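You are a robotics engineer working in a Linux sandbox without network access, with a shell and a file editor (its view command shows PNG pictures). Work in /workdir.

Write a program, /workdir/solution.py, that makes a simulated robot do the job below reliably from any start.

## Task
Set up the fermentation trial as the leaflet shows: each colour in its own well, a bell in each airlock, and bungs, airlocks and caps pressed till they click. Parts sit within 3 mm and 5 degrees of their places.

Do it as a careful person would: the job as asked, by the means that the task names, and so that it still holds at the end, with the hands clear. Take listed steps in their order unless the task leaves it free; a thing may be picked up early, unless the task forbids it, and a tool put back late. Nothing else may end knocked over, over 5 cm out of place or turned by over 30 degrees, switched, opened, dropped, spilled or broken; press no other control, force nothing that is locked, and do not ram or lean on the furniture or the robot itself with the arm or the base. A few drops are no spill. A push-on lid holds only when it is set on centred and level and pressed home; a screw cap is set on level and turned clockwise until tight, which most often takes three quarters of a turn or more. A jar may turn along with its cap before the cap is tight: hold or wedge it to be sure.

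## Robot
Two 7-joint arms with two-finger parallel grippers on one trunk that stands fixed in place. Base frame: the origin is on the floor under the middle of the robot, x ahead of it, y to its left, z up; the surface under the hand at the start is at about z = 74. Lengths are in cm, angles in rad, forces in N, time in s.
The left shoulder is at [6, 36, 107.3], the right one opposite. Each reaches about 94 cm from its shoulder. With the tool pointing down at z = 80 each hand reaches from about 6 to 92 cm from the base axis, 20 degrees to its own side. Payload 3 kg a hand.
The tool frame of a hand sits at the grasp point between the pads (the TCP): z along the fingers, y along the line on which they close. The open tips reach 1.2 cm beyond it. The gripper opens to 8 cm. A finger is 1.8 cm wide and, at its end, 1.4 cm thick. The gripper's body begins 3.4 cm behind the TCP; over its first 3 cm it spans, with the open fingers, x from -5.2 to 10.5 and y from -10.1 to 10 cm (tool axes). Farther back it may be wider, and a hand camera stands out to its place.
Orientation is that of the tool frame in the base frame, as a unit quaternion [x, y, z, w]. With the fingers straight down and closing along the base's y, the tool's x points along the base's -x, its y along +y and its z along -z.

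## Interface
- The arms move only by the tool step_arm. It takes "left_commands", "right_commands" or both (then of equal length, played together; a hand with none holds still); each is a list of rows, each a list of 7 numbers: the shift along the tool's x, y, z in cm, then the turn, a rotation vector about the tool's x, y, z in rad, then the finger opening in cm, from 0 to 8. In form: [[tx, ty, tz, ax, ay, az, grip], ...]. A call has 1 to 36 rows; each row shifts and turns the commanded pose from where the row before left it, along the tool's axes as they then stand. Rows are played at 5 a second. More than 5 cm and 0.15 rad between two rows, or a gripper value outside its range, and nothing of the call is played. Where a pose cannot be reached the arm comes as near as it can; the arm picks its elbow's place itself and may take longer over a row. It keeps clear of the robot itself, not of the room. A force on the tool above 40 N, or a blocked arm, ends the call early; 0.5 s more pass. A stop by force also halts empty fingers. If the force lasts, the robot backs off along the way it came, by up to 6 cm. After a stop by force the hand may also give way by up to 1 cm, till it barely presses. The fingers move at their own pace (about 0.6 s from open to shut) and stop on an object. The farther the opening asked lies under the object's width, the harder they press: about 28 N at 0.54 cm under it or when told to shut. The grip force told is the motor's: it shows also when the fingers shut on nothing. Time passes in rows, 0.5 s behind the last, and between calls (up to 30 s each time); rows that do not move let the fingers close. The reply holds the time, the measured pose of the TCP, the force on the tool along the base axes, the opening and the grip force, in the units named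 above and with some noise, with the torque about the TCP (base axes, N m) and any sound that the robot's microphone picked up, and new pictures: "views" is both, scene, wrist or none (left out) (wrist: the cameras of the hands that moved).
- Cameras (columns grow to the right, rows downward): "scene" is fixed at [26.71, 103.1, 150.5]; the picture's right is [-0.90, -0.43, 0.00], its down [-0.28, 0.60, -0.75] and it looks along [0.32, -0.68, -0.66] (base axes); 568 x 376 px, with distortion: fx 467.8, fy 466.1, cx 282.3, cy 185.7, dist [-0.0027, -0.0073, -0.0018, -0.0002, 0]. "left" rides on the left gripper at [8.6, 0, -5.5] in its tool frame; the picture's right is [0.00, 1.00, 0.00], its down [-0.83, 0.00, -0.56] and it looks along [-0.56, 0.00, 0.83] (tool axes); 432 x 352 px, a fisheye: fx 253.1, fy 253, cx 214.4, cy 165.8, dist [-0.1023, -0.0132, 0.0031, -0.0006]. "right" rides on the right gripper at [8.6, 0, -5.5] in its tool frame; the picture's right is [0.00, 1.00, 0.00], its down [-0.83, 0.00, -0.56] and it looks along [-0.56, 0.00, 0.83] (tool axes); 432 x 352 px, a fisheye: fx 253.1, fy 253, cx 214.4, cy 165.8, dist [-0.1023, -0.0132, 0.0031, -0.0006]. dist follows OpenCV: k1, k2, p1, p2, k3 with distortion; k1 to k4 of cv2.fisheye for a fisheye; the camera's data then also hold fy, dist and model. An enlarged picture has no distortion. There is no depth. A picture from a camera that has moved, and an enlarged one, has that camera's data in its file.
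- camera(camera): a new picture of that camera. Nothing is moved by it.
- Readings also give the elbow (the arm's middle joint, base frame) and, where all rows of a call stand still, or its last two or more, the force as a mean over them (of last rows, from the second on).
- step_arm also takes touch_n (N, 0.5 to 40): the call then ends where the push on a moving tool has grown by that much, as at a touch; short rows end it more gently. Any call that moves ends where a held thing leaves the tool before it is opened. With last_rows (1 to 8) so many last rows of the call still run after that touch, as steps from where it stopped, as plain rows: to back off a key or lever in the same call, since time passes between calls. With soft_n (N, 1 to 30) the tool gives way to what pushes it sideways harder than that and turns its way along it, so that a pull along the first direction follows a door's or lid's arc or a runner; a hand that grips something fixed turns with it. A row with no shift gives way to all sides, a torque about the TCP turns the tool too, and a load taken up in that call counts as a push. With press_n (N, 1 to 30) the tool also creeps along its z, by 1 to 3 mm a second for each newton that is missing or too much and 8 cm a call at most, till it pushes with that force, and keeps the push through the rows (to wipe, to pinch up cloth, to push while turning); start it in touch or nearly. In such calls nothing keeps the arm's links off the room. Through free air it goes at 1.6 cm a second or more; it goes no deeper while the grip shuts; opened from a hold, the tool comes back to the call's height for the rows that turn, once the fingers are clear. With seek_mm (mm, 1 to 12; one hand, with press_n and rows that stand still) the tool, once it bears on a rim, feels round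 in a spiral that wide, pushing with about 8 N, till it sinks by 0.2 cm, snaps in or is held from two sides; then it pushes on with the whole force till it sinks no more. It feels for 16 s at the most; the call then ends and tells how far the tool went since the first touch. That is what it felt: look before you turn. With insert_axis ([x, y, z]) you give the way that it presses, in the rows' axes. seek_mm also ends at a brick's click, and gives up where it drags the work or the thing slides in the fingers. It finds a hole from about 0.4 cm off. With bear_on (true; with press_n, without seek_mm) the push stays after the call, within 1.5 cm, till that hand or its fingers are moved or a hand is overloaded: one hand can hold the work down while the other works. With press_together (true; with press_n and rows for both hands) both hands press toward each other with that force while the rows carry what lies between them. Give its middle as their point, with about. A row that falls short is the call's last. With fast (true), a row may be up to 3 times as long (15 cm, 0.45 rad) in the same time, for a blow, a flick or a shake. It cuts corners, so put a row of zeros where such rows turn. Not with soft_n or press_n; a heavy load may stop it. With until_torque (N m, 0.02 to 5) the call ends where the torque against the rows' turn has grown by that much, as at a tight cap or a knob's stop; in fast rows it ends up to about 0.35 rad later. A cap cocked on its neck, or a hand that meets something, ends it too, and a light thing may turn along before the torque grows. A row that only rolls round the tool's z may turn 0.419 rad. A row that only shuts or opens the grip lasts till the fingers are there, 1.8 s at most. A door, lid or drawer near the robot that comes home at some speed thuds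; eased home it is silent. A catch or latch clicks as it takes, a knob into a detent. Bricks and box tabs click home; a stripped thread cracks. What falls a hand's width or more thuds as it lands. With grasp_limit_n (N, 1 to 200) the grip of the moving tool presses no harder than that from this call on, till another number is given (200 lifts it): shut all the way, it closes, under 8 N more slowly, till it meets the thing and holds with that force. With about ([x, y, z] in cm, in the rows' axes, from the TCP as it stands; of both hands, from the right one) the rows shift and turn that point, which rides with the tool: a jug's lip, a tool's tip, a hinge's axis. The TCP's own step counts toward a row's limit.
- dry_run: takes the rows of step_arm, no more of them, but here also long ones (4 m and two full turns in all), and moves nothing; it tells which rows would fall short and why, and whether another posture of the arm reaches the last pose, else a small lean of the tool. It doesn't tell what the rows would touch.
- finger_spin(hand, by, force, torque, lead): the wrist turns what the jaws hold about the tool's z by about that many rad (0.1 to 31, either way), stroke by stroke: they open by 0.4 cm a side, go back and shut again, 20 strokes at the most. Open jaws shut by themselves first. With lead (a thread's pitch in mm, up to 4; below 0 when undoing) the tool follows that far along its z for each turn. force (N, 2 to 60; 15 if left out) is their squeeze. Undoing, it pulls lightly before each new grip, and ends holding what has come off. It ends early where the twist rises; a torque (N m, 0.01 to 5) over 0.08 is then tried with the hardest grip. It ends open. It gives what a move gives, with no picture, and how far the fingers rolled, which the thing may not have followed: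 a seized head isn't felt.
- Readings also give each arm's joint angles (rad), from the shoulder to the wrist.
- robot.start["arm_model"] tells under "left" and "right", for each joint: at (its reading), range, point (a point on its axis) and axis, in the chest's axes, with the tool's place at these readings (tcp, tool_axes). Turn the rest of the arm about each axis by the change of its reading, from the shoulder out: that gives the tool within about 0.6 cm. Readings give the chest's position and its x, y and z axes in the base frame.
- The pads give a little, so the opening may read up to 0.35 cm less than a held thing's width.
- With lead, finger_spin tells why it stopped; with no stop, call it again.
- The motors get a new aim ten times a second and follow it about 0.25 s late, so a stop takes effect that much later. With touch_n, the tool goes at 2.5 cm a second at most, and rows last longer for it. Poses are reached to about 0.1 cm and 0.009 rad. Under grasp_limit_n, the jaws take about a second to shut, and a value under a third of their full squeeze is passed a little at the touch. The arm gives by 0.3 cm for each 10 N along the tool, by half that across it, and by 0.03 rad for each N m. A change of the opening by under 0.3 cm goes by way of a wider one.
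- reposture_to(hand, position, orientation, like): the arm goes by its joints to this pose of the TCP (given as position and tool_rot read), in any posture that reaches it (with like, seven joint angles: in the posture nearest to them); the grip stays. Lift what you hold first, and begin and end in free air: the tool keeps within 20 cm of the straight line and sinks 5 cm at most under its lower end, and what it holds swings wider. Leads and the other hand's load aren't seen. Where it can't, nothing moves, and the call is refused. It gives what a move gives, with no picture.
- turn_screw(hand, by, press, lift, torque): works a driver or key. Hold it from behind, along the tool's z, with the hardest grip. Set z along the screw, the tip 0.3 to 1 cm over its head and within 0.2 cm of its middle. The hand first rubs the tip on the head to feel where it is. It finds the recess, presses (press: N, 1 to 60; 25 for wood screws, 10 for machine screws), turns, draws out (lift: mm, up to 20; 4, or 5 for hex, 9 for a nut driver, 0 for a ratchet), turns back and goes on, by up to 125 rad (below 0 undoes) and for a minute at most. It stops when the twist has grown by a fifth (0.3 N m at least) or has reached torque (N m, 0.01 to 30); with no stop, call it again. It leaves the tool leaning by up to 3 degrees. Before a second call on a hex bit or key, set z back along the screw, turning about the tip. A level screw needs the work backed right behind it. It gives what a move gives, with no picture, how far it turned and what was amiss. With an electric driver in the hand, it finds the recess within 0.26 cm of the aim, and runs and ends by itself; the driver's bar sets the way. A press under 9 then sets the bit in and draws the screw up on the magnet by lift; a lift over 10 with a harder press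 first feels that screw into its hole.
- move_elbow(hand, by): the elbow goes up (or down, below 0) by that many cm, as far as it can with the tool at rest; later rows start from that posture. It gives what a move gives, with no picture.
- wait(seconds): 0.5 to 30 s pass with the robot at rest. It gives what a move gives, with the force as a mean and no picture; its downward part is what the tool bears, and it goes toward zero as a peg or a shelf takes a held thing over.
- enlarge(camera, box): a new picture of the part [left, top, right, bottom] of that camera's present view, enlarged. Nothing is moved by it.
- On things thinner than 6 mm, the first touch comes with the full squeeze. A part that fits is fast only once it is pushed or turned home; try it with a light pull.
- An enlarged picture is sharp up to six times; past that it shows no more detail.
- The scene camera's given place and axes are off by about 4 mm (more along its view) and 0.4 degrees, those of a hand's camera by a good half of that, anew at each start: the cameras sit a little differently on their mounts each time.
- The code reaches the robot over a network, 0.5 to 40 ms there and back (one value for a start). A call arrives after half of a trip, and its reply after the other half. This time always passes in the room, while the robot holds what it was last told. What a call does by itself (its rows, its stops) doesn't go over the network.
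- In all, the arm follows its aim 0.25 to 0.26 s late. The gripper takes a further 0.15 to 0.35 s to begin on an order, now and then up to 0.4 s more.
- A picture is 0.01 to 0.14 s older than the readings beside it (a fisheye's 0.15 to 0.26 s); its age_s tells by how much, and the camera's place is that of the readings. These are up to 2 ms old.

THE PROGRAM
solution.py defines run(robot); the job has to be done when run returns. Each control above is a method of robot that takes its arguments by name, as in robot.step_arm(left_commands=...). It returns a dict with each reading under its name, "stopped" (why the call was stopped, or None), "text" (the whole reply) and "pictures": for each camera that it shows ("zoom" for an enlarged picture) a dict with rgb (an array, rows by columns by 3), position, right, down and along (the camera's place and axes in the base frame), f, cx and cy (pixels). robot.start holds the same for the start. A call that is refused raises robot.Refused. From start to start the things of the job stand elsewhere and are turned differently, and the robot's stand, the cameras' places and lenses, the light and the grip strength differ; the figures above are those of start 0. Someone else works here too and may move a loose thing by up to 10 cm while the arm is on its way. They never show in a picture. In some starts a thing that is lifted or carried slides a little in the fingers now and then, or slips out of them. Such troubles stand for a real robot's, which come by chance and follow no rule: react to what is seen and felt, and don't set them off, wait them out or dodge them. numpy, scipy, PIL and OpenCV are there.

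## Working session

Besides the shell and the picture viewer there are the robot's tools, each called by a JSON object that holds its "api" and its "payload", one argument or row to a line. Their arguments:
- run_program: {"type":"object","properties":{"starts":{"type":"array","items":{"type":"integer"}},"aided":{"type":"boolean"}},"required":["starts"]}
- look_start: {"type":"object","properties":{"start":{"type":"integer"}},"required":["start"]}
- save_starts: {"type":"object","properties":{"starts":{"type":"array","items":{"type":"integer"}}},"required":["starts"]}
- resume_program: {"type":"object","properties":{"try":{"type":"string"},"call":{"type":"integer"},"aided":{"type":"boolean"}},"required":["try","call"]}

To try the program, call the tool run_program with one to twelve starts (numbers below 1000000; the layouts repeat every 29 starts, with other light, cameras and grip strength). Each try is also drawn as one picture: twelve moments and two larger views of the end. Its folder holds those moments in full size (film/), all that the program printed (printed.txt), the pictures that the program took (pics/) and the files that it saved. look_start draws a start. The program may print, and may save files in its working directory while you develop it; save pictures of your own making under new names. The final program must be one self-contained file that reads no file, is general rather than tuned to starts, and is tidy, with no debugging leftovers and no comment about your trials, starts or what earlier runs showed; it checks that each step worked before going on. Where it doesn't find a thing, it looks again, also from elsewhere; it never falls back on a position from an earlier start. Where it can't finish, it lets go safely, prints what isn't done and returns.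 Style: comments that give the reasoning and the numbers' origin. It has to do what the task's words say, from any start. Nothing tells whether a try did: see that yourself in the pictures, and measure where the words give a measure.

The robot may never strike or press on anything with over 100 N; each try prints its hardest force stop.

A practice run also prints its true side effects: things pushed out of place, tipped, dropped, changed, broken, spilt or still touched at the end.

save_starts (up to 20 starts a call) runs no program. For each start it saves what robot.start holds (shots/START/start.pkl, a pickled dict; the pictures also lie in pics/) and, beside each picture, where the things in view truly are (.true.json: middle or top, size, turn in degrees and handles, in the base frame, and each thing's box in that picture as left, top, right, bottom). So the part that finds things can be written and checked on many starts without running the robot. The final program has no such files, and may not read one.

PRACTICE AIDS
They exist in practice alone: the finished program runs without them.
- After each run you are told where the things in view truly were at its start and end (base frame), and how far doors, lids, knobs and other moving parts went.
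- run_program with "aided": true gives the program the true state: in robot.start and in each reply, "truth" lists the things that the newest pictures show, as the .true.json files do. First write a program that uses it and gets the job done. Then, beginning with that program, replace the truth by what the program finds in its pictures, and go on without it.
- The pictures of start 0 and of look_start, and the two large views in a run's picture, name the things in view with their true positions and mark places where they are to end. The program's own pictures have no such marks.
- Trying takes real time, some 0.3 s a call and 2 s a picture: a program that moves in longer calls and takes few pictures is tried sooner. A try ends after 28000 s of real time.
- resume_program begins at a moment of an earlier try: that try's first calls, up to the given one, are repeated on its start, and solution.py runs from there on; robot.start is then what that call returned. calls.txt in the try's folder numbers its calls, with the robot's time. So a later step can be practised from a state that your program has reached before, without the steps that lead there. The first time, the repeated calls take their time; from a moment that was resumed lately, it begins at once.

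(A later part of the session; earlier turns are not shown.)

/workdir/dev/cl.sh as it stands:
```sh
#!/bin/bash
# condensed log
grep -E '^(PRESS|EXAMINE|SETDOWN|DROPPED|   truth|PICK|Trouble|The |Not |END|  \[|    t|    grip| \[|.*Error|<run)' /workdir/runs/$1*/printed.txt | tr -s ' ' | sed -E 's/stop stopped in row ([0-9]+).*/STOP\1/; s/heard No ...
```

```bash
cd /workdir/dev; ls ../runs | tail -50 | tr '\n' ' '; echo; for d in ../runs/03[5-9]_* ../runs/04*_*; do b=$(basename $d); ./cl.sh $b 200 | grep -B2 -A2 "seek_mm" | sed "s/^/$b /" ; done | cut -c1-190 | head -120
```

```text
027_start73 027_start74 027_start76 027_start77 028_start100 028_start88 028_start99 029_start30 029_start32 029_start33 029_start34 030_start37 030_start40 030_start41 031_start41 031_start44 031_start45 035_start118 035_start122 035_start123 035_start125 035_start126 035_start129 035_start130 035_start132 035_start133 035_start145 035_start150 035_start158 036_start145 037_start145 038_start145 039_start145 040_start125 040_start126 040_start133 040_start150 041_start150 042_start174 042_start176 042_start179 042_start180 042_start183 042_start184 042_start185 042_start188 042_start190 042_start191 042_start192 042_start193 
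035_start123  [110] t941 seat blue airlock sup 0.89/151 d [-0.01 -0.02 -0.02] r [0.001 0.001 0. ] at [63.74 8.83 89.5 ]
035_start123  t945 right {'touch_n': 6} left [-0.18 0.14 -1.68] F [0.0, 0.4, 1.1] open 3.92  STOP7
035_start123  t952 right {'press_n': 8, 'seek_mm': 4} left [-0.06 -0.26 0.7 ] F [0.7, -0.3, -0.9] open 3.92 heard snap STOP3
035_start123  [111] t956 inspect blue cap sup 1.00/63 d [0.08 0.15 0.01] r [-0.003 -0.004 0. ] at [63.81 8.99 93.14]
035_start123 PICK t956 red cap at [ 56.3 -29.4 74.7] right cost 0.2 tilt -0 off [0. 0.] final True roll -1.4
035_start125  [88] t843 seat blue bung sup 1.00/54 d [0.11 0.11 0. ] r [-0. 0. -0.] at [72.25 -4.85 86.5 ]
035_start125  t846 right {'touch_n': 4} left [-0.1 -0.08 -2.66] F [-0.4, -0.1, 0.6] open 3.2  STOP7
035_start125  t850 right {'press_n': 8, 'seek_mm': 4} left [ 0.03 -0.02 2. ] F [-0.7, -0.7, 0.1] open 3.2 heard snap STOP3
035_start125  [89] t854 inspect blue airlock sup 0.85/155 d [-0.06 0.08 -0.13] r [ 0.006 0.004 -0. ] at [72.19 -4.77 89.43]
035_start125 PICK t854 red airlock at [ 84.9 -35. 75.6] right cost 3.5 tilt 105 off [0.55 0. ] final False roll -3.2
035_start125 --
035_start125  [136] t1191 seat red airlock sup 0.89/149 d [ 0.01 -0. -0.02] r [ 0.001 0.001 -0. ] at [69.26 11.89 89.57]
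035_start125  t1195 right {'touch_n': 6} left [ 0.08 0.12 -1.63] F [0.2, 0.0, 0.6] open 3.98  STOP7
035_start125  t1206 right {'press_n': 8, 'seek_mm': 4} left [-0.01 -0.43 0.71] F [-0.6, -1.3, -0.5] open 3.98 heard snap STOP3
035_start125  t1208 right {} left [-0.03 -0.06 -0.06] F [0.2, -0.1, -0.3] open 5.5 heard pop 
035_start125  [137] t1211 inspect red cap sup 1.00/63 d [-0.12 -0.06 0.09] r [-0.004 -0.002 -0. ] at [69.13 11.83 93.29]
035_start126  [32] t329 seat block sup 1.00/100 d [ 0.11 -0.15 0.03] r [ 0.002 0. -0.001] at [65.85 14.19 79.91]
035_start126  t333 left {'touch_n': 4} left [-0.08 -0.07 -2.43] F [-0.4, -0.2, -1.4] open 3.14  STOP7
035_start126  t351 left {'press_n': 8, 'seek_mm': 4} left [-0.04 0.1 1.8 ] F [-0.6, 1.6, 6.2] open 3.09  
035_start126  t353 left {'touch_n': 4} left [ 0.08 0.01 -1.58] F [0.9, -0.4, 0.2] open 3.09  STOP3
035_start126  [33] t357 inspect red bottle sup 0.68/109 d [-0.03 0.05 -0.08] r [-0.007 0.001 -0. ] at [66.12 22.76 80.64]
035_start126 --
035_start126  [68] t583 seat blue bung sup 1.00/54 d [-0.09 0.16 0.01] r [ 0. -0. -0.] at [65.43 5.94 86.49]
035_start126  t587 right {'touch_n': 4} left [ 0.18 -0.1 -2.62] F [0.1, 0.5, 0.4] open 3.25  STOP7
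035_start126  t590 right {'press_n': 8, 'seek_mm': 4} left [-0.01 0.04 1.99] F [0.7, 0.0, 0.8] open 3.25 heard snap, pop STOP3
035_start126  [69] t594 inspect blue airlock sup 0.87/151 d [-0.08 -0.01 -0.01] r [0.001 0.002 0. ] at [65.36 5.92 89.54]
035_start126 PRESS t594 press_from_beside ('bung', 0) {'snap': 5, 'pop': 1}
035_start126 --
035_start126  [100] t849 seat green airlock sup 0.88/153 d [ 0.03 -0.15 -0. ] r [-0.001 0. 0. ] at [65.82 14.2 89.54]
035_start126  t852 left {'touch_n': 6} left [-0.05 0.24 -1.76] F [-0.4, -0.7, 0.8] open 3.99  STOP7
035_start126  t866 left {'press_n': 8, 'seek_mm': 4} left [-0.45 -0.05 0.61] F [-0.6, -0.3, 2.0] open 3.99  STOP3
035_start126  t868 left {'touch_n': 11} left [-0.01 -0.07 -2.17] F [0.2, 0.0, 1.0] open 3.99 heard snap STOP7
035_start126  [101] t872 inspect green cap sup 1.00/63 d [ 0.01 -0.03 0.15] r [ 0.004 -0.004 0. ] at [65.82 14.16 93.31]
035_start130  [32] t313 seat block sup 1.00/99 d [ 0.1 -0.01 -0.01] r [-0.002 0. -0. ] at [65.98 10.92 79.9 ]
035_start130  t317 left {'touch_n': 4} left [-0.06 -0.03 -2.48] F [-0.1, 0.0, -1.2] open 3.13  STOP7
035_start130  t335 left {'press_n': 8, 'seek_mm': 4} left [0.05 0.17 1.89] F [0.3, 5.1, 7.0] open 3.12  
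035_start130  t336 left {'touch_n': 4} left [-0.03 0.01 -1.6 ] F [0.2, 0.9, -0.2] open 3.12  STOP3
035_start130  [33] t341 inspect red bottle sup 0.72/101 d [ 0.01 -0.01 0.01] r [ 0.007 -0.002 -0. ] at [67.05 19.33 80.67]
035_start130 --
035_start130  [111] t870 seat red airlock sup 0.90/151 d [ 0. -0.1 -0.02] r [-0.001 -0.001 0. ] at [67.02 19.32 89.54]
035_start130  t873 left {'touch_n': 6} left [-0.16 0.11 -1.6 ] F [-1.1, 0.5, 0.5] open 3.95  STOP6
035_start130  t877 left {'press_n': 8, 'seek_mm': 4} left [-0.05 -0.14 0.59] F [0.2, -0.7, 1.4] open 3.95 heard snap STOP3
035_start130  [112] t882 inspect red cap sup 1.00/63 d [-0.07 0.1 0.07] r [ 0.011 -0. -0. ] at [66.95 19.42 93.23]
035_start130 The trial is set up.
035_start132  [59] t358 seat block sup 1.00/153 d [-0.02 0.13 -0. ] r [ 0. -0. -0.] at [71.32 10.81 79.9 ]
035_start132  t365 left {'touch_n': 7} left [-0.08 0.03 -2.82] F [-2.2, -2.1, 1.1] open 5.43  STOP12
035_start132  t368 left {'press_n': 8, 'seek_mm': 4} left [0.16 0.13 1.74] F [0.7, 0.5, 0.3] open 5.43  STOP3
035_start132  t370 left {'touch_n': 7} left [ 0. 0. -1.9] F [0.1, -0.3, 0.0] open 5.43  STOP6
035_start132  [60] t374 inspect plate sup 0.98/132 d [-0.06 -0.05 0.19] r [0.009 0.005 0. ] at [71.24 10.76 84.38]
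035_start132 --
035_start132  [107] t749 seat green bung sup 1.00/54 d [-0.17 0.01 0.01] r [-0. -0. -0.] at [71.2 10.71 86.52]
035_start132  t753 right {'touch_n': 4} left [-0.04 -0.08 -2.64] F [-0.8, 0.4, -0.6] open 3.16  STOP7
035_start132  t771 right {'press_n': 8, 'seek_mm': 4} left [0.04 0.02 1.92] F [-0.2, -0.8, 7.2] open 3.16 heard snap, pop 
035_start132  [108] t775 inspect green airlock sup 0.81/155 d [-0.05 0.1 0.04] r [ 0. 0.009 -0. ] at [71.15 10.8 89.61]
035_start132 PRESS t775 press_from_beside ('bung', 1) {'snap': 6, 'pop': 1}
035_start145  [46] t466 seat block sup 1.00/104 d [ 0.05 -0.04 0. ] r [-0. -0. -0.002] at [65.48 19.97 79.9 ]
035_start145  t471 left {'touch_n': 4} left [-0.07 0.01 -2.52] F [-0.1, -0.3, -1.3] open 3.12  STOP7
035_start145  t489 left {'press_n': 8, 'seek_mm': 4} left [ 0.04 -0.14 2.03] F [-0.3, -0.8, 7.5] open 3.13  
035_start145  t491 left {'touch_n': 4} left [ 0. 0.01 -1.6 ] F [0.3, 0.6, 1.1] open 3.13  STOP4
035_start145  [47] t495 inspect blue bottle sup 0.66/98 d [-0.04 0.08 0.05] r [-0.009 0.003 0. ] at [65.41 11.56 80.71]
035_start145 --
035_start145  [155] t1378 seat blue airlock sup 0.90/150 d [ 0.02 0.05 -0.02] r [-0. -0.001 0. ] at [65.47 11.51 89.52]
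035_start145  t1381 left {'touch_n': 6} left [-0.07 0.13 -1.65] F [-0.9, 0.6, 0.5] open 3.93  STOP6
035_start145  t1399 left {'press_n': 8, 'seek_mm': 4} left [0.12 0.06 0.58] F [0.2, 1.5, 7.2] open 3.93  
035_start145  t1401 left {'touch_n': 11} left [-0.11 -0.02 -2.19] F [-0.6, 0.4, 0.6] open 3.93 heard snap STOP8
035_start145  [156] t1405 inspect blue cap sup 1.00/63 d [-0.07 -0.04 0.06] r [0.001 0.005 0. ] at [65.4 11.47 93.2 ]
035_start150  [38] t345 seat block sup 0.99/149 d [0.06 0.03 0. ] r [ 0. -0. 0.] at [67.99 21.3 79.89]
035_start150  t351 left {'touch_n': 7} left [-0.03 0.02 -2.77] F [-1.6, 0.7, 0.0] open 5.42  STOP11
035_start150  t355 left {'press_n': 8, 'seek_mm': 4} left [ 0.12 -0.09 1.75] F [-0.2, -0.3, 0.0] open 5.42  STOP3
035_start150  t356 left {'touch_n': 7} left [ 0. 0.01 -1.9 ] F [-0.7, 0.6, -0.3] open 5.42  STOP5
035_start150  [39] t360 inspect plate sup 0.98/133 d [-0.02 0.05 0.21] r [ 0.008 -0.002 0. ] at [67.96 21.33 84.41]
039_start145  [157] t1043 seat blue airlock sup 0.90/152 d [-0.01 0.03 -0.04] r [-0. -0.001 0. ] at [65.36 11.48 89.54]
039_start145  t1046 left {'touch_n': 6} left [-0.19 0.04 -1.73] F [-0.3, 0.3, 1.3] open 3.96  STOP7
039_start145  t1050 left {'press_n': 8, 'seek_mm': 4} left [0.11 0.16 0.76] F [0.1, -0.7, 1.2] open 3.96 heard snap STOP3
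039_start145  [158] t1054 inspect blue cap sup 1.00/63 d [0.07 0.03 0.04] r [-0.004 0.003 0. ] at [65.43 11.5 93.2 ]
039_start145 PICK t1054 red cap at [42. 9.6 74.7] left cost 0.3 tilt 5 off [0. 0.] final True roll -0.5
040_start125  [27] t400 seat block sup 1.00/105 d [0.02 0.05 0.01] r [ 0. 0. -0.004] at [70.58 3.45 79.91]
040_start125  t405 left {'touch_n': 4} left [-0.01 0.04 -2.47] F [-1.3, -0.2, -0.3] open 3.04  STOP7
040_start125  t423 left {'press_n': 8, 'seek_mm': 4} left [ 0.23 -0.29 1.74] F [2.8, -5.1, 7.5] open 3.04  
040_start125  t425 left {'touch_n': 4} left [-0.01 0.01 -1.6 ] F [0.5, -0.4, 0.2] open 3.04  STOP4
040_start125  [28] t429 inspect green bottle sup 0.72/99 d [-0.02 -0.08 -0.04] r [-0.009 -0.005 0. ] at [70.56 3.38 80.65]
040_start126  [68] t475 seat block sup 0.99/155 d [ 0.01 -0.03 0. ] r [-0.001 -0. -0.001] at [65.8 14.24 79.92]
040_start126  t481 left {'touch_n': 7} left [-0.01 0.02 -2.77] F [0.3, 0.1, -0.9] open 5.43  STOP11
040_start126  t484 left {'press_n': 8, 'seek_mm': 4} left [ 0.01 -0.09 1.69] F [-1.3, -0.1, 1.5] open 5.43  STOP3
040_start126  t486 left {'touch_n': 7} left [ 0. 0. -1.9] F [-0.5, -1.2, 0.0] open 5.43  STOP6
040_start126  [69] t490 inspect plate sup 0.98/133 d [0.03 0.1 0.05] r [ 0.002 -0.003 0. ] at [65.81 14.34 84.26]
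040_start133  [26] t309 seat block sup 0.93/92 d [-0.03 0.04 -0.01] r [ 0. 0. -0.001] at [78.08 5.79 79.92]
040_start133  t314 right {'touch_n': 4} left [-0.04 -0.05 -2.49] F [0.2, 0.1, -0.9] open 3.13  STOP8
040_start133  t332 right {'press_n': 8, 'seek_mm': 4} left [-0.07 -0.08 1.87] F [-1.0, -0.4, 7.4] open 3.13  
040_start133  t334 right {'touch_n': 4} left [-0.01 0.01 -1.6 ] F [0.0, -1.3, -0.3] open 3.13  STOP4
040_start133  [27] t338 inspect blue bottle sup 0.64/101 d [-0.05 0.11 -0.05] r [ 0.008 0.005 -0. ] at [78.01 -2.6 80.65]
042_start176  [20] t252 seat block sup 1.00/138 d [ 0.09 -0.01 -0. ] r [0. 0. 0.001] at [59.91 6.46 79.9 ]
042_start176  t257 left {'touch_n': 4} left [-0.13 0.05 -2.51] F [-0.1, -2.2, -0.2] open 3.04  STOP8
042_start176  t275 left {'press_n': 8, 'seek_mm': 4} left [0.01 0.06 1.9 ] F [-1.5, -0.7, 7.9] open 3.08  
042_start176  t276 left {'touch_n': 4} left [-0.03 0.03 -1.6 ] F [0.0, 0.3, -0.6] open 3.08  STOP3
042_start176  [21] t280 inspect green bottle sup 0.70/99 d [-0.07 -0.03 0.02] r [ 0.002 -0.009 -0. ] at [59.84 6.44 80.7 ]
042_start179  [113] t831 seat red airlock sup 0.87/143 d [-0.14 0.24 -0.03] r [ 0.001 -0.002 -0. ] at [68.12 29.89 89.52]
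042_start179  t835 left {'touch_n': 6} left [-0.08 -0.14 -1.74] F [-0.1, -0.2, 1.2] open 3.99  STOP6
042_start179  t837 left {'press_n': 8, 'seek_mm': 4} left [0.01 0.06 0.64] F [-0.5, -0.1, 1.6] open 3.99  STOP3
042_start179  t839 left {'touch_n': 11} left [-0.01 0.04 -2.17] F [-0.8, -0.6, 0.4] open 3.99 heard snap STOP7
042_start179  [114] t843 inspect red cap sup 1.00/63 d [-0.01 -0.06 0.09] r [-0.006 0.002 -0. ] at [68.12 29.84 93.23]
042_start183  [44] t460 seat block sup 1.00/152 d [0. 0. 0.] r [ 0. 0. -0.001] at [70.76 3.46 79.92]
042_start183  t465 left {'touch_n': 7} left [-0.08 0.05 -2.77] F [-0.3, -0.5, -0.5] open 5.42  STOP10
042_start183  t469 left {'press_n': 8, 'seek_mm': 4} left [0.16 0.01 1.77] F [-1.3, 1.0, 2.2] open 5.42  STOP3
042_start183  t470 left {'touch_n': 7} left [ 0.03 0.02 -1.9 ] F [0.4, 0.2, 0.6] open 5.42  STOP6
042_start183  [45] t475 inspect plate sup 0.97/132 d [-0.08 0.16 0.09] r [ 0. -0.001 0. ] at [70.68 3.62 84.32]
042_start190  [38] t370 seat block sup 1.00/151 d [ 0.05 -0.01 0. ] r [-0. 0. -0.] at [71.28 10.8 79.95]
042_start190  t376 left {'touch_n': 7} left [-0.03 0.05 -2.81] F [-0.4, 0.0, 0.4] open 5.41  STOP11
042_start190  t380 left {'press_n': 8, 'seek_mm': 4} left [ 0.01 -0.09 1.74] F [-0.2, -0.6, 0.1] open 5.41  STOP3
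042_start190  t381 left {'touch_n': 7} left [ 0. -0.01 -1.9 ] F [0.3, -0.7, 0.4] open 5.41  STOP5
042_start190  [39] t386 inspect plate sup 0.99/136 d [-0.08 0.07 0.27] r [0.012 0. 0. ] at [71.19 10.87 84.51]
042_start193  [56] t420 seat block sup 1.00/92 d [ 0.02 0. -0.01] r [-0.001 0. -0.001] at [72.95 6.92 79.87]
042_start193  t424 left {'touch_n': 4} left [ 0.15 0.21 -2.58] F [1.8, 0.5, 0.6] open 3.11  STOP8
042_start193  t443 left {'press_n': 8, 'seek_mm': 4} left [0.27 0.15 1.92] F [3.7, -3.3, 5.3] open 3.06  
042_start193  t444 left {'touch_n': 4} left [ 0. -0.01 -1.6 ] F [0.9, -0.3, 1.5] open 3.06  STOP4
042_start193  [57] t448 inspect red bottle sup 0.67/103 d [ 0.03 0.11 -0.05] r [ 0.007 -0.003 -0. ] at [72.33 15.5 80.59]
042_start193 --
042_start193  [131] t934 seat blue airlock sup 0.90/155 d [ 0.03 0.06 -0.02] r [ 0. -0. -0.] at [73.74 -1.72 89.49]
042_start193  t937 right {'touch_n': 6} left [-0.1 0.15 -1.7 ] F [-1.2, 0.5, 1.1] open 3.93  STOP7
042_start193  t954 right {'press_n': 8, 'seek_mm': 4} left [-0.07 0.02 0.02] F [0.3, 0.2, 7.3] open 3.93 heard pop 
```

```bash
cd /workdir/dev; cat src/00_model*; cat x_log.py
```

```text
"""Sets up the fermentation trial: bottles, neck plate, bungs, airlocks, bells and caps.

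The hand cameras survey the table and are calibrated on the block's rings.  Each part is
then measured at close range, picked up, measured again in the fingers together with its
seat, lowered by touch and checked.  Lengths are in cm, forces in N, angles in rad unless
named as degrees; a pose is a 4 x 4 matrix.
"""
import contextlib
import copy
import itertools
import re
from collections import Counter, namedtuple

import cv2
import numpy as np
from scipy import ndimage
from scipy.spatial.transform import Rotation


# ---------------------------------------------------------------- poses

def shift(x=0.0, y=0.0, z=0.0):
    pose = np.eye(4)
    pose[:3, 3] = x, y, z
    return pose


def motion(position, rotation_vector):
    pose = shift(*position)
    pose[:3, :3] = Rotation.from_rotvec(rotation_vector).as_matrix()
    return pose


def turn(axis, degrees):
    return motion((0, 0, 0), np.radians(degrees) * np.eye(3)["xyz".index(axis)])


def carry(pose, points):
    """Points given in the frame of a pose (or of a stack of poses), in the outer frame."""
    return points @ np.swapaxes(pose[..., :3, :3], -1, -2) + pose[..., None, :3, 3]


def local(pose, points):
    return (points - pose[:3, 3]) @ pose[:3, :3]


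def rotation_vector(pose):
    return Rotation.from_matrix(pose[..., :3, :3]).as_rotvec()


def norm(vectors):
    return np.linalg.norm(vectors, axis=-1)


def unit(vectors):
    return vectors / np.maximum(norm(vectors), 1e-9)[..., None]


def dot(a, b):
    return (a * b).sum(-1)


def circle(count):
    angle = np.arange(count) * 2 * np.pi / count
    return np.stack([np.cos(angle), np.sin(angle), np.zeros(count)], 1)


UP = np.array([0.0, 0.0, 1.0])
FINGERS_DOWN = turn("y", 180)


# ---------------------------------------------------------------- the things
# Sizes of the kit are measured in calibrated close-ups.  A thing's frame lies in the
# middle of its underside, z up, x along its length.

TABLE_Z = 74.0  # given with the task

# What a pixel can show.  TINT stands for a part's own colour, CLEAR for see-through plastic.
WOOD, RED, GREEN, BLUE, YELLOW, PALE, DARK, HIDDEN, TINT, CLEAR = range(10)
COLOUR_NAMES = {RED: "red", GREEN: "green", BLUE: "blue", YELLOW: "yellow"}

# Round parts: (radius, height, material of the face that begins there), bottom to top.
PROFILES = {
    "bottle": [(0, 0, DARK), (2.63, 0, DARK), (2.8, 0.3, DARK), (2.81, 3.38, TINT),
               (2.81, 6.42, DARK), (2.8, 6.6, DARK), (2.55, 7.7, DARK), (1.565, 9.1, DARK),
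               (1.565, 11.75, DARK), (0, 11.75, DARK)],
    "bung": [(0, 0, TINT), (1.04, 0, TINT), (1.24, 1.6, TINT), (1.647, 1.6, TINT),
             (1.647, 3.1, TINT), (0, 3.1, TINT)],
    "airlock": [(0, 0, TINT), (0.39, 0, TINT), (0.42, 2.17, CLEAR), (1.67, 2.17, TINT),
                (1.66, 3.35, CLEAR), (1.64, 7.35, CLEAR), (1.37, 7.35, CLEAR), (0, 7.35, CLEAR)],
    "bell": [(0, 0, TINT), (1.12, 0, TINT), (1.12, 2.77, TINT), (1.0, 2.89, TINT), (0, 2.89, TINT)],
    "cap": [(0, 0, TINT), (2.055, 0, TINT), (2.05, 1.27, TINT), (1.92, 1.4, TINT), (0, 1.4, TINT)],
}
PROFILES = {kind: np.array(profile) for kind, profile in PROFILES.items()}
MOUTHS = {"bell": 0.82, "cap": 1.72}       # radius of the opening underneath

WELLS = (-8.5, 0.0, 8.5)       # along the block; the plate's neck holes match them
PINS = (-14.2, 14.2)
BLOCK_TOP = 3.0
RING = (3.135, 3.785)          # inner and outer radius of the colour ring round a well
PLATE = (15.7, 2.75, 0.8)      # half length, half width, thickness
NECK_HOLE = 2.01               # radius
STAND_TOP = 1.6
SHEET = turn("x", 60)          # the leaflet leans back by 30 degrees

# A box whose upright edges are rounded; with full rounding it is a cylinder.
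Solid = namedtuple("Solid", "pose half rounding")


def box(x, y, z):
    spans = np.array([x, y, z], float)
    return Solid(shift(*spans.mean(1)), np.ptp(spans, axis=1) / 2, 0.0)


def cylinder(radius, bottom, top, x=0.0):
    return box((x - radius, x + radius), (-radius, radius), (bottom, top))._replace(rounding=radius)


def placed(pose, solids):
    return [solid._replace(pose=pose @ solid.pose) for solid in solids]


def distance(solid, points):
    """How far points lie outside a solid (0 inside it)."""
    over = np.abs(local(solid.pose, points)) - solid.half
    side = np.hypot(np.maximum(over[..., 0] + solid.rounding, 0),
                    np.maximum(over[..., 1] + solid.rounding, 0)) - solid.rounding
    return np.hypot(np.maximum(side, 0), np.maximum(over[..., 2], 0))


def blocked(solids, eye, rays, margin, reach=np.inf):
    """Which rays from the eye pass within margin of a solid before they have gone reach."""
    hit = np.zeros(rays.shape[:-1], bool)
    for solid in solids:
        origin, along = local(solid.pose, eye), rays @ solid.pose[:3, :3] + 1e-9
        first, second = ((side * (solid.half + margin) - origin) / along for side in (-1, 1))
        enter = np.maximum(np.minimum(first, second).max(-1), 0)
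        leave = np.minimum(np.maximum(first, second).min(-1), reach)
        crossing = (leave > enter) & ~hit
        steps = np.linspace(enter[crossing], leave[crossing], 9, axis=-1)[..., None]
        hit[crossing] = distance(solid, eye + rays[crossing][:, None] * steps).min(-1) <= margin
    return hit


SOLIDS = {
    "bottle": [cylinder(2.8, 0, 7.6), cylinder(2.2, 7.6, 8.7), cylinder(1.6, 8.7, 11.75)],
    "bung": [cylinder(1.2, 0, 1.6), cylinder(1.65, 1.6, 3.1)],
    "airlock": [cylinder(0.43, 0, 2.2), cylinder(1.65, 2.2, 7.35)],
    "bell": [cylinder(1.12, 0, 2.9)],
    "cap": [cylinder(2.06, 0, 1.4)],
    "plate": [box((-15.7, 15.7), (-2.75, 2.75), (0, 0.8))],
    "stand": [box((-11.8, 11.8), (-3.8, 3.8), (0, STAND_TOP))],
    "block": [box((-16, 16), (-4.4, 4.4), (0, BLOCK_TOP))] + [cylinder(0.8, 3, 11.8, x) for x in PINS],
    "canopy": [box((0, 130), (-110, 110), (-20, 0))],     # all below a level, as if it were full
    "rack": [box((-9.5, 9.5), (-3.3, 3.3), (0, 0.8)), box((-9.5, 9.5), (-2.1, 2.1), (0, 3.3))],
    # The leaflet's frame lies on its lower edge, y to the back; behind it are its prop and the wall.
    "leaflet": placed(SHEET, [box((-21.3, 21.3), (0, 30.5), (-25, 0))])
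    + [box((-90, 90), (20, 40), (0, 80))],
}


class Thing:
    def __init__(self, kind, colour=None, pose=None):
        self.kind, self.colour, self.pose = kind, colour, pose
        self.rings = ()     # of the block: the wells' colours
        self.score = 0.0    # how well it matched the pictures when it was found
        self.examined = False

    def __str__(self):
        return f"{COLOUR_NAMES[self.colour]} {self.kind}" if self.colour else self.kind

    def at(self, pose):
        twin = copy.copy(self)
        twin.pose = pose
        return twin

    def solids(self):
        return placed(self.pose, SOLIDS[self.kind])

    def height(self):
        return max(solid.pose[2, 3] + solid.half[2] for solid in SOLIDS[self.kind])

    def middle(self):
        return (self.pose @ shift(z=self.height() / 2))[:3, 3]

    def upright(self):
        return self.pose[2, 2] > 0.7

    def lying(self):
        return abs(self.pose[2, 2]) <= 0.7

    def inverted(self):
        return self.pose[2, 2] < -0.7

    def turned(self, rotation):
        """The pose after a turn about its middle, in its own axes."""
        return self.pose @ shift(z=self.height() / 2) @ rotation @ shift(z=-self.height() / 2)


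def resting(kind, attitude, heading=0.0):
    """Pose of a round part that rests on the table with its middle over the origin."""
    radius, height, _ = PROFILES[kind].max(0)
    tip, middle = {"upright": (0, height / 2), "lying": (90, radius), "inverted": (180, height / 2)}[attitude]
    return shift(z=TABLE_Z + middle) @ turn("z", heading) @ turn("y", tip) @ shift(z=-height / 2)


# ---------------------------------------------------------------- the hand (tool frame)
# From the task's figures, narrowed where the scene camera shows the hand to be slimmer.

TIP, FINGER_HALF_WIDTH = 1.2, 0.9
HAND_BODY = [box((-3.2, 3.2), (-10.3, 10.3), (-15.5, -3.4)),
             box((-5.4, -3.0), (-3.0, 3.0), (-15.5, -5.0)),     # cable
             box((3.0, 11.7), (-1.8, 1.8), (-12.0, -4.3))]      # camera
CAMERA_PLACE = np.array([8.6, 0.0, -5.5])
CAMERA_SIGHT = np.array([-0.56, 0.0, 0.83])


def finger_solids(opening):
    pad = opening / 2
    return [box((-wide, wide), (side * pad, side * (pad + thick)), span)
            for side in (-1, 1)
            for wide, thick, span in ((FINGER_HALF_WIDTH, 1.4, (-1.0, TIP)), (1.05, 2.65, (-3.7, -1.0)))]
# ---- development logging (not part of the final program)
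import pickle as _pk, time as _time, traceback as _tb
_LOG=[]; _J=[None]
def _t(): return max(a.reply['time_s'] for a in _J[0].arms)
def _pv(v): return dict(pic={k:x for k,x in v.picture.items()},tool=v.tool,arm=[a.name for a in _J[0].arms if a.camera is v.camera][0],opening=v.opening_,corr=v.camera.correction,gain=v.camera.gain)
_vi=View.__init__
def _vinit(s,picture,camera,tool,opening,load=()): _vi(s,picture,camera,tool,opening,load); s.opening_=opening
View.__init__=_vinit
def _pt(t): return dict(kind=t.kind,colour=t.colour,pose=t.pose,rings=t.rings)
_fi=Fit.__init__
def _finit(s,thing,views,spread,others=(),frame=None,camera=None):
    _fi(s,thing,views,spread,others,frame,camera)
    who=_tb.extract_stack(limit=4); who=who[-3].name if who[-2].name=='measure' else who[-2].name
    if who not in('sharpen','fit_fallen') or (s.support<.6 and who=='sharpen') or (who=='fit_fallen' and s.support>.6): print(f'  [{len(_LOG)}] t{_t():.0f} {who} {thing} sup {s.support:.2f}/{s.samples} d {s.state[:3].round(2)} r {s.state[3:6].round(3)} at {s.thing.middle().round(2)}'+(f' cam {s.state[6:].round(3)}' if camera else ''))
    _LOG.append(dict(type='fit',who=who,thing=_pt(thing),views=[_pv(v) for v in views] if who!='sharpen' else [],spread=spread,others=[_pt(o) for o in others],frame=frame,pose=s.pose,support=s.support,t=_t()))
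Fit.__init__=_finit
_lo=Scene.locate
def _locate(s,views,*a,**k):
    _lo(s,views,*a,**k)
    print(f' [{len(_LOG)}] LOCATE',len(s.loose),' | '.join(f'{p} {p.middle()[:2].round(1)} {p.score:.2f}'+('' if p.pose[2,2]>.9 else f' axis{p.pose[:3,2].round(1)}') for p in s.loose))
    _LOG.append(dict(type='locate',views=[_pv(v) for v in views],things=[_pt(o) for o in s.things()],seated={k:_pt(v) for k,v in s.seated.items()}))
Scene.locate=_locate
_lk=Arm.look
def _look(s):
    v=_lk(s)
    if _tb.extract_stack(limit=2)[0].name!='tour': _LOG.append(dict(type='look',views=[_pv(v)],things=[_pt(o) for o in _J[0].scene.things()],t=_t()))
    return v
Arm.look=_look
_pl=Arm.play
def _play(s,poses,pace=4.8,**o):
    r=_pl(s,poses,pace,**o); rep=s.reply
    if o or r or rep.get('heard'): print(f'    t{_t():.0f} {s.name} {({k:v for k,v in o.items() if k!="insert_axis"})} left {(poses[-1][:3,3]-s.tool[:3,3]).round(2)} F {rep[s.name+"_contact_force"]} open {s.opening} heard {rep.get("heard")} stop {str(r)[:110]}')
    if not r and norm(poses[-1][:3,3]-s.tool[:3,3])>0.6 and not o: print('    SHORT',s.name,'aim',poses[-1][:3,3].round(1),'pred',postures(s.side,s.tool[None]),[l for l in rep['text'].split('\n') if 'reach' in l or 'stopped' in l],rep[s.name+'_joint angles'])
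    return r
Arm.play=_play
_pi=Job.pick
def _pick(s,part,move):
    g=move.grasp; print(f'PICK t{_t():.0f} {part} at {part.middle().round(1)} {move.arm.name} cost {move.cost:.1f} tilt {np.degrees(np.arctan2(g.pose[2,0],-g.pose[2,2])):.0f} off {g.pose[:2,3].round(2)} final {g.final} roll {move.roll:.1f}')
    _pi(s,part,move); print('    grip',move.arm.opening)
Job.pick=_pick
for _n in ('press_from_above','refit'):
    def _w(f,n):
        def g(s,slot): print(f'PRESS t{_t():.0f}',n,slot,dict(s.sounds)); return f(s,slot)
        return g
    setattr(Job,_n,_w(getattr(Job,_n),_n))
_ji=Job.__init__
def _jinit(s,robot): _J[0]=s; _ji(s,robot)
Job.__init__=_jinit
_run=run
def run(robot):
    np.set_printoptions(suppress=True,linewidth=250); t=_time.process_time()
    try: _run(robot)
    except Exception: print(_tb.format_exc()[-1500:])
    finally:
        for e in _LOG:
            for v in e['views']:
                if not isinstance(v['pic']['rgb'],bytes): v['pic']['rgb']=cv2.imencode('.jpg',v['pic']['rgb'],[1,97,cv2.IMWRITE_JPEG_SAMPLING_FACTOR,cv2.IMWRITE_JPEG_SAMPLING_FACTOR_444])[1].tobytes()
        _pk.dump(_LOG,open('log.pkl','wb'))
        print(" "*1500)
        print('END seated',len(_J[0].scene.seated),'cpu',round(_time.process_time()-t))

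ATTEMPTS=4
_rc=Job.recover
def _recover(s,tr):
    print(f'Trouble t{_t():.0f}',type(tr).__name__,tr); return _rc(s,tr)
Job.recover=_recover
_ex=Job.examine
def _examine(s,part):
    b=f'{part} {part.middle().round(1)} {part.pose[:3,2].round(2)} score {part.score:.2f}'; _ex(s,part)
    print(f'EXAMINE t{_t():.0f} [{len(_LOG)-1}]',b,'->',part.middle().round(2),part.pose[:3,2].round(2))
    tr=s.arms[0].robot.camera(camera='scene').get('truth',[])
    print('   truth',[(t['name'],t['centre'],t['tilt']) for t in tr if norm(np.array(t['centre'])-part.middle())<3])
Job.examine=_examine
_sd=Job.set_down
def _setdown(s,arm):
    h=arm.held; _sd(s,arm)
    if not arm.held: p=s.scene.loose[-1]; print(f'SETDOWN t{_t():.0f} {p} {p.middle().round(1)} {p.pose[:3,2].round(2)}')
Job.set_down=_setdown
_ho=Job.hand_over
def _hand(s,g):
    print(f'PRESS t{_t():.0f} HANDOVER',g.held,g.name); _ho(s,g); print('    grip',[(a.opening,a.reply[a.name+'_contact_force']) for a in s.arms])
Job.hand_over=_hand
```

```bash
cd /workdir/dev; cat x_exp.py; echo -----; cat x_refit.py; echo ----; cat build.py; grep -n "" ../runs/042_start193/calls.txt | awk 'NR>0' | grep -E " 9[3-9][0-9]\.| 100[0-9]\." | cut -c1-200 | head -70
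```

```text
del STEPS[4:]
SLOTS_ALL=SLOTS
_run2=run
def run(robot):
    if robot.start['time_s']<1: return _run2(robot)
    np.set_printoptions(suppress=True,precision=2)
    st={'r':robot.start}; H='left'
    def show(tag):
        r=st['r']; print(tag,r['time_s'],r[H+'_position'],r[H+'_contact_force'],r[H+'_wrist_torque'],r[H+'_opening'],r.get('heard'),str(r['stopped'])[:20])
        t=robot.camera(camera='scene').get('truth',[])
        print('   ',[(x['name'][-6:],x['centre'],x['tilt']) for x in t if norm(np.array(x['centre'][:2])-r[H+'_position'][:2])<3])
    def mv(d,n,grip=0,**o):
        Rm=Rotation.from_quat(st['r'][H+'_tool_rot']).as_matrix()
        row=[*map(float,np.array(d)@Rm/n),0,0,0,grip]
        st['r']=robot.step_arm(left_commands=[row]*n,views='none',**o)
    def wait(tag): st['r']=robot.wait(seconds=1); show(tag)
    wait('start')
    for lift in (.5,.5,1.0,1.0):
        mv([0,0,lift],int(lift*10)); wait(f'up {lift}')
        mv([0,0,-2.5],25,touch_n=7); show('down')
-----
# stress test: refit every kind of joint, uppermost and buried
_adv=Job.advance
_DONE=set()
def _advance(s,slots):
    _adv(s,slots)
    n=len(s.scene.seated)
    if any(a.held for a in s.arms) or s.loose_joints()>0 or n in _DONE: return
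    _DONE.add(n)
    for slot in {7:[('bung',0),('bung',1),('bung',2)],10:[('airlock',0),('airlock',1)],13:[('airlock',2)],16:[('cap',0),('cap',1),('cap',2),('airlock',0),('airlock',1),('airlock',2),('bung',0),('bung',1),('bung',2)]}.get(n,[]):
        print('PRESS result',s.refit(slot),dict(s.sounds))
Job.advance=_advance
----
import glob,sys
src=''.join(open(f).read() for f in sorted(glob.glob('/workdir/dev/src/*.py')))
for extra in sys.argv[1:]: src+='\n\n'+open('/workdir/dev/'+extra).read()
open('/workdir/solution.py','w').write(src)
472:472 932.6 s step_arm
473:473 934.1 s wait
474:474 934.1 s enlarge
475:475 934.2 s enlarge
476:476 935.5 s step_arm
477:477 937.4 s step_arm
478:478 954.5 s step_arm
479:479 955.9 s step_arm
480:480 957.3 s step_arm
481:481 958.8 s wait
482:482 958.9 s enlarge
483:483 959.0 s enlarge
484:484 960.3 s step_arm
485:485 963.0 s step_arm
486:486 965.3 s step_arm
487:487 966.4 s step_arm
488:488 968.0 s step_arm
489:489 969.5 s wait
490:490 969.5 s enlarge
491:491 975.4 s step_arm
492:492 980.9 s step_arm
493:493 982.2 s step_arm
494:494 983.7 s wait
495:495 983.7 s camera
496:496 985.0 s step_arm
497:497 987.6 s step_arm
498:498 989.0 s step_arm
499:499 990.6 s step_arm
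500:500 992.1 s step_arm
501:501 994.5 s step_arm
502:502 996.8 s step_arm
503:503 997.9 s step_arm
504:504 999.8 s step_arm
505:505 1006.8 s step_arm
```

```bash
cd /workdir/dev; cat src/50_plan* src/55_scene*
```

```text
# ---------------------------------------------------------------- choosing grasps

# How each part goes in: what it sits on, the height of its seat over that thing's frame, how
# far above the seat it can first touch, the push at which it is felt to have arrived, and the
# further pushes until it clicks.  Bungs and airlocks click at about 6 N, caps at 11 to 16 N.
Joint = namedtuple("Joint", "base height entry touch pushes")
JOINTS = {
    "bottle": Joint("block", 0.8, 2.2, 4, ()),
    "plate": Joint("block", 9.8, 2.75, 7, ()),
    "bung": Joint("bottle", 10.15, 1.6, 5, (7, 11, 16)),
    "airlock": Joint("bung", 0.93, 2.17, 4, (6, 9, 13)),
    "bell": Joint("airlock", 3.55, 3.8, 2.5, ()),
    "cap": Joint("airlock", 6.6, 0.8, 6, (11, 14, 17, 21)),
}

# Where the fingers take a round part: its width there, the middle of that stretch, and the
# lowest height that they may reach without touching what the part goes into.
Handle = namedtuple("Handle", "width middle lowest")
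HANDLES = {
    "bottle": Handle(3.13, 10.5, 9.6),
    "bung": Handle(3.29, 2.35, 1.65),
    "airlock": Handle(3.28, 5.2, 4.8),
    "bell": Handle(2.24, 1.45, 1.65),
    "cap": Handle(4.1, 0.7, 0.27),
}
# How far the fingers reach along a part that stands on its head: they stay clear of the
# table, and the stem of an airlock stays clear of the palm.
FEET = {"bung": 2.83, "airlock": 3.9, "bell": 1.4, "cap": 1.13}

# pose: the tool in the part's frame; final: the part can be seated with this grasp.
Grasp = namedtuple("Grasp", "pose width opening cost final")
Move = namedtuple("Move", "cost arm grasp tool roll")
HOVER = 7.0     # from this far above a grasp the part is in the middle of the picture
BY_TOUCH = shift(z=0.3)     # a part is planned to end this far over the table; the rest is felt for


def finger_reach(tilt):
    """How far below the TCP the fingers end when the tool is tilted about its closing line."""
    return TIP * np.cos(np.radians(tilt)) + FINGER_HALF_WIDTH * abs(np.sin(np.radians(tilt)))


def leaning(height, tilt, short=0.0):
    """A tool pose on a part's axis, or short of it.  A positive tilt raises the camera's side."""
    return shift(x=np.sign(tilt) * short, z=height) @ turn("y", tilt) @ FINGERS_DOWN


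def plate_grasps(plate):
    # On its stand the thin plate can be gripped over its whole edge.
    lowest = 0.08 if plate.pose[2, 3] > TABLE_Z + 0.5 else 0.24
    grasps = [Grasp(leaning(lowest + finger_reach(tilt), tilt), 5.5, 7.3, (tilt / 15) ** 2, True)
              for tilt in (0, 10, 20)]
    # With a finger in a neck hole the hand can lean outwards and stays narrow across the
    # plate; that serves to fetch it from afar or from beside the block.
    for x, width, cost in ((4.25, 4.5, 1.0), (13.1, 5.2, 3.5)):
        for side, tilt in itertools.product((-1, 1), range(-20, 46, 5)):
            pose = shift(x=side * x) @ turn("z", 90) @ leaning(lowest + finger_reach(tilt), tilt, abs(tilt) / 120)
            grasps.append(Grasp(pose, width, width + 2.0, cost + (tilt / 25) ** 2, False))
    return grasps


def grasps_of(part):
    """Tilting outwards and gripping with the very tips both add reach."""
    if part.kind == "plate":
        return plate_grasps(part)
    width, middle, lowest = HANDLES[part.kind]
    opening = width + 1.7
    if part.inverted() and part.kind in FEET:
        foot = shift(z=FEET[part.kind]) @ turn("x", 180)
        return [Grasp(foot @ leaning(finger_reach(tilt), tilt), width, opening, (tilt / 30) ** 2, False)
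                for tilt in range(-20, 31, 10)]
    # A part that lies on the table is too low for the fingers to reach past its axis.
    # With the camera's side lowered, the picture tells less about depth.
    grasps = [Grasp(leaning(lowest + finger_reach(tilt), tilt, short), width, opening,
                    (tilt / 30) ** 2 + 0.4 * (tilt < 0) + 3 * short, True)
              for tilt in range(-70, 71, 5) for short, least in ((0, 0), (0.45, 25), (0.85, 50)) if abs(tilt) >= least]
    if part.lying():        # these serve to turn it on the table, so they reach down to neither end
        for side, tilt, short in itertools.product((-1, 1), range(45, 121, 15), (0, 0.55)):
            reach = 0.25 + finger_reach(min(tilt, 180 - tilt))
            height = min(middle, part.height() - reach) if tilt > 90 else max(middle, reach * (tilt < 75))
            cost = 1 + ((tilt - 90) / 40) ** 2 + short
            grasps.append(Grasp(leaning(height, side * tilt, short), width, opening, cost, False))
    return grasps


def side_grasps(part):
    """Grasps for a seated bung or airlock from beside what it carries; they pass a cap on the way down."""
    # The pads stay clear of what the part sits in: a bottle's neck is nearly as wide as its bung.
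    lowest, width = {"bung": 1.8, "airlock": 3.3}[part.kind], HANDLES[part.kind].width
    return [Grasp(leaning(lowest + finger_reach(tilt), tilt, 0.85), width, 5.8, 0.3 * (tilt < 0), True)
            for tilt in (-90, -80, -70, -65, 65, 70, 75, 80, 85, 90)]


def fingertip_presses(part):
    """Ways to set the fingertips, or with a tilt their lower edges, on the middle of a seated part."""
    between_necks, presses = shift(x=WELLS[2] / 2 * (part.kind == "plate")), []
    for tilt in (0, -10, 10, -20, 20):
        short = TIP * abs(np.sin(np.radians(tilt))) - FINGER_HALF_WIDTH * np.cos(np.radians(tilt))
        pose = between_necks @ leaning(part.height() + finger_reach(tilt), tilt, short)
        presses.append(Grasp(pose, 1.2, 1.2, abs(tilt) / 5, True))      # at this opening they span an airlock's rim
    return presses


def spins_of(part):
    """The turns about its own axis that leave a part as it is."""
    angles = np.radians(np.arange(0, 360, 180 if part.kind == "plate" else 6))
    return np.array([motion((0, 0, 0), angle * UP) for angle in angles])


def crowding(room, least):
    return np.where(room < least, np.inf, 1.5 / np.maximum(room, least) - 1.5 / AMPLE)


def rate_tools(arm, part, grasp, tools, things, straddled=()):
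    """Cost of having the hand at each tool pose on the part, and the last joint's angle there."""
    posture = postures(arm.side, tools)
    cost = posture.strain + 0.3 * postures(arm.side, shift(z=HOVER) @ tools).strain
    fingers = carry(tools, surface(finger_solids(grasp.opening), 0.9))
    cost[fingers[..., 2].min(1) < TABLE_Z + 0.15] = np.inf      # the hand misses its aim by 0.1 cm
    open_ = np.isfinite(cost)
    if open_.any():
        reachable = Posture(*(values[open_] for values in posture))
        # The least room allows for places known to 0.3 cm and for the spacing of the points.
        cost[open_] += crowding(arm_clearance(tools[open_], reachable, things + [part]), 0.8)
        beside = [thing for thing in things if thing not in straddled and (thing.kind, part.kind) != ("stand", "plate")]
        cost[open_] += 0.5 * crowding(clearance(fingers[open_], beside), 0.45)
    return cost, posture.roll


def best_move(arm, part, grasp, things, straddled=(), roll=None):
    """The best way round for this grasp on the part, or None; roll is the joint angle to stay near."""
    tools = part.pose @ spins_of(part) @ grasp.pose
    cost, rolls = rate_tools(arm, part, grasp, tools, things, straddled)
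    cost += 0.12 * np.abs(rolls - (arm.roll if roll is None else roll))
    best = cost.argmin()
    return Move(cost[best], arm, grasp, tools[best], rolls[best]) if np.isfinite(cost[best]) else None


def cheapest_move(arms, part, grasps, things, straddled):
    """The best of all the arms' moves with these grasps, or None."""
    moves = [best_move(arm, part, grasp, things, straddled) for arm in arms for grasp in grasps]
    return min(filter(None, moves), key=lambda move: move.cost + move.grasp.cost, default=None)


def possible_picks(arms, part, things, final_only=False):
    """Ways to pick the part up, the best first; those far worse than an arm's best are left out."""
    grasps = sorted((grasp for grasp in grasps_of(part) if grasp.final or not final_only), key=lambda grasp: grasp.cost)
    picks = []
    for arm in arms:
        best = np.inf
        for grasp in grasps:
            move = grasp.cost < best + (2.5 if part.upright() else 8) and best_move(arm, part, grasp, things)
            if move:
                picks.append(move._replace(cost=move.cost + grasp.cost))
                best = min(best, picks[-1].cost)
    return sorted(picks, key=lambda move: move.cost)


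def best_transfer(picks, put_for):
    """The best pick for which put_for finds a move to put the part down, with the cost of both."""
    best = None
    for pick in picks:
        if best and pick.cost > best.cost:
            break
        put = put_for(pick)
        if put and not (best and best.cost < pick.cost + put.cost):
            best = pick._replace(cost=pick.cost + put.cost)
    return best


def free_places(part, things, table):
    """Poses in which the part could rest on open table within easy reach, the best first."""
    if part.kind == "plate":
        rests = [shift(z=TABLE_Z) @ turn("z", heading) for heading in range(0, 180, 30)]
    else:
        # An airlock stands on its thin stem, so a fallen one is not stood up again.
        rests = [resting(part.kind, "upright")] if part.upright() or part.kind != "airlock" else []
        if not part.upright():
            rests += [resting(part.kind, "lying", heading) for heading in range(0, 360, 45)]
    poses = np.array([shift(x, y) @ rest for x in range(34, 70, 4) for y in range(-44, 45, 4) for rest in rests])
    points = carry(poses, surface(SOLIDS[part.kind], 2.0))
    # Room is measured out to 12 cm, which is what the hand needs all round.
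    room = np.min([distance(solid, points).min(1) for thing in things for solid in thing.solids()], 0)
    room = np.minimum(room, table.inside(points).min(1) - 2)
    merit = np.minimum(room, 12) - 0.12 * norm(poses[:, :2, 3] - [52, 0])
    return [part.at(poses[i]) for i in np.argsort(-merit) if room[i] > 3.5]


# ---------------------------------------------------------------- what is where

# A slot is a kind of part and the well that it belongs to; STEPS lists them in the leaflet's
# order.  The middle well comes first, while the hand still has room on both sides of it.
STEPS = [[(kind, well) for well in ((1,) if kind == "plate" else (1, 0, 2))] for kind in JOINTS]
SLOTS = [slot for step in STEPS for slot in step]


class Scene:
    """What is known about the table, and the plans that follow from it."""

    def __init__(self, arms):
        self.arms = arms
        self.table = self.block = None
        self.fixtures = {}      # by kind: things that only have to be kept clear of
        self.loose = []         # parts on the table
        self.seated = {}        # parts in place, by slot
        self.complete = False   # whether the loose parts have been looked for

    def things(self, *but):
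        every = [self.block, *self.fixtures.values(), *self.loose, *self.seated.values()]
        return [thing for thing in every if thing and thing not in but]

    def ceiling(self):
        """The level that the tallest loose part reaches, wherever it may have been put meanwhile."""
        tops = [surface(part.solids(), 5.0)[:, 2].max() for part in self.loose]
        return max(tops + [TABLE_Z if self.complete else TABLE_Z + Thing("bottle").height()])

    def obstacles(self):
        return self.things() + [Thing("canopy", pose=shift(z=self.ceiling() - 0.8))]

    def hiding(self, thing):
        """What can hide a thing; an airlock's clear cup hides nothing of the bell in it."""
        return [other for other in self.things(thing) if (thing.kind, other.kind) != ("bell", "airlock")]

    def suits(self, part, slot):
        return part.kind == slot[0] and (part.kind in ("plate", "bell") or part.colour == self.block.rings[slot[1]])

    def slot_of(self, part):
        return next(slot for slot in SLOTS if slot not in self.seated and self.suits(part, slot))

    def name(self, slot):
        kind, well = slot
        if kind == "plate" or not self.block:
            return f"the {kind}"
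        return f"the {kind} of the {COLOUR_NAMES[self.block.rings[well]]} well"

    def base_of(self, slot):
        return self.seated.get((JOINTS[slot[0]].base, slot[1]), self.block)

    def goal(self, slot):
        """The part of this slot as it will sit, built up from what is already there."""
        kind, well = slot
        joint = JOINTS[kind]
        if joint.base == "block":
            origin = (self.block.pose @ shift(x=WELLS[well]))[:3, 3]
        else:
            below = (joint.base, well)
            origin = (self.seated.get(below) or self.goal(below)).pose[:3, 3]
        heading = np.degrees(np.arctan2(self.block.pose[1, 0], self.block.pose[0, 0]))
        colour = {"plate": None, "bell": YELLOW}.get(kind, self.block.rings[well])
        return Thing(kind, colour, shift(*origin) @ shift(z=joint.height) @ turn("z", heading))

    # ------------------------------------------------------------ finding

    def sharpen(self, thing, views):
        """Improve on the rough place of a big thing that rests level."""
        fit = Fit(thing, views, [0.6, 0.6, 0, 0, 0, 0.03], self.things(thing))
        thing.score = fit.support
        if fit.support > 0.4:
            thing.pose = fit.pose
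        return fit.support > 0.4

    def locate_block(self, views):
        """Find the block, or follow it and all that it carries if it has been moved."""
        before = self.block and self.block.pose
        if self.block and self.sharpen(self.block, views):
            found = self.block
        else:
            found = find_block(views, self.table)
            if not found:
                raise Changed("the block is not in sight")
            self.block = self.block or found
            self.block.pose = found.pose if found.rings == self.block.rings else found.pose @ turn("z", 180)
            self.sharpen(self.block, views)
        for part in self.seated.values():
            part.pose = self.block.pose @ np.linalg.inv(before) @ part.pose

    def count(self, part):
        """How many parts like this one are accounted for."""
        every = self.things() + [arm.held for arm in self.arms if arm.held]
        return sum((other.kind, other.colour) == (part.kind, part.colour) for other in every)

    def locate_big_things(self, views):
        self.loose, self.complete = [], False
        self.locate_block(views)
        if not self.count(Thing("plate")):
            plate = find_plate(views, [self.block, *self.seated.values()], self.table)
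            if plate:
                self.sharpen(plate, views)
                self.loose.append(plate)
                if "stand" not in self.fixtures and plate.pose[2, 3] > TABLE_Z + STAND_TOP / 2:
                    self.fixtures["stand"] = Thing("stand", pose=shift(z=-STAND_TOP) @ plate.pose)
        for kind, find in (("leaflet", find_leaflet), ("rack", find_rack)):
            thing = find(views, self.things(self.fixtures.get(kind), self.fixtures.get("rack")), self.table)
            if thing:
                self.fixtures[kind] = thing
                self.sharpen(thing, views)

    def admit(self, parts):
        """Take in those of the parts that are still missing."""
        for part in parts:
            if self.count(part) < (3 if part.kind == "bell" else 1) and all(
                    norm(part.middle() - other.middle()) > 2 for other in self.loose):
                self.loose.append(part)

    def locate(self, views):
        """Find anew all that is neither seated nor held; the big things first, as they hide the small."""
        before, vague = self.loose, []
        self.locate_big_things(views)
        for _ in range(2):      # a part that touches another shows once that one is known
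            if len(self.loose) + len(self.seated) + sum(bool(arm.held) for arm in self.arms) < len(SLOTS):
                found = find_parts(views, self.things(), self.table)
                self.admit(part for part in found if part.score > 0.45)
                vague += found
        # A part that does not show clearly is first taken to be where the last survey saw it.
        self.admit(before + vague)
        self.complete = True

    # ------------------------------------------------------------ planning

    def at_turn_of(self, slot, part):
        """The other things as they will stand when the slot's turn has come."""
        earlier = [other for step in STEPS[:list(JOINTS).index(slot[0])] for other in step if other not in self.seated]
        gone = [part] + [loose for loose in self.loose if any(self.suits(loose, other) for other in earlier)]
        return self.things(*gone) + [self.goal(other) for other in earlier]

    def release_pose(self, slot, grasp):
        """Where the part is let go: in its seat, but a bell with the fingers just over the airlock's rim."""
        goal = self.goal(slot)
        if goal.kind == "bell":
            lowest = carry(grasp.pose, surface(finger_solids(grasp.width), 2.0))[:, 2].min()
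            goal.pose = shift(z=JOINTS["bell"].entry + 0.15 - lowest) @ goal.pose
        return goal

    def seat_move(self, arm, slot, grasp, things, roll=None):
        """Where the hand has to be to seat a part with this grasp; None if it cannot be."""
        goal = self.release_pose(slot, grasp)
        below = [thing for thing in things if thing.kind in PROFILES and goal.kind != "plate"
                 and norm((thing.pose - goal.pose)[:2, 3]) < 1]
        return best_move(arm, goal, grasp, things, below, roll) if grasp.final else None

    def transfer(self, part, slot, things):
        """The best pick from which the part can be seated directly, or None."""
        return best_transfer(possible_picks(self.arms, part, things, final_only=True),
                             lambda pick: self.seat_move(pick.arm, slot, pick.grasp, things, pick.roll))

    def stand_up(self, part, things):
        """The best pick from which a lying part can be stood up on the spot, or None."""
        if not part.lying() or part.kind == "airlock":
            return None
        goal = part.at(BY_TOUCH @ shift(*part.middle()[:2]) @ resting(part.kind, "upright"))
        return best_transfer(possible_picks(self.arms, part, things),
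                             lambda pick: best_move(pick.arm, goal, pick.grasp, things, roll=pick.roll))

    def relay(self, part, picks, slot):
        """A pick and a free place by way of which the part can reach its slot, or None."""
        things, plans = self.things(part), []
        for count, rest in enumerate(free_places(part, things, self.table)[:80]):
            if len(plans) > 4:
                break
            goal = rest.at(BY_TOUCH @ rest.pose)
            there = best_transfer(picks, lambda pick: best_move(pick.arm, goal, pick.grasp, things, roll=pick.roll))
            onward = there and (self.transfer(rest, slot, self.at_turn_of(slot, part)) or self.stand_up(rest, things))
            if onward:
                plans.append((there.cost + onward.cost + 0.05 * count, there, rest))
        return min(plans, key=lambda plan: plan[0])[1:] if plans else None
```

```bash
cd /workdir/dev; cp ../solution.py solution_042.py; python build.py x_log.py x_exp.py
```

```text
(no output)
```

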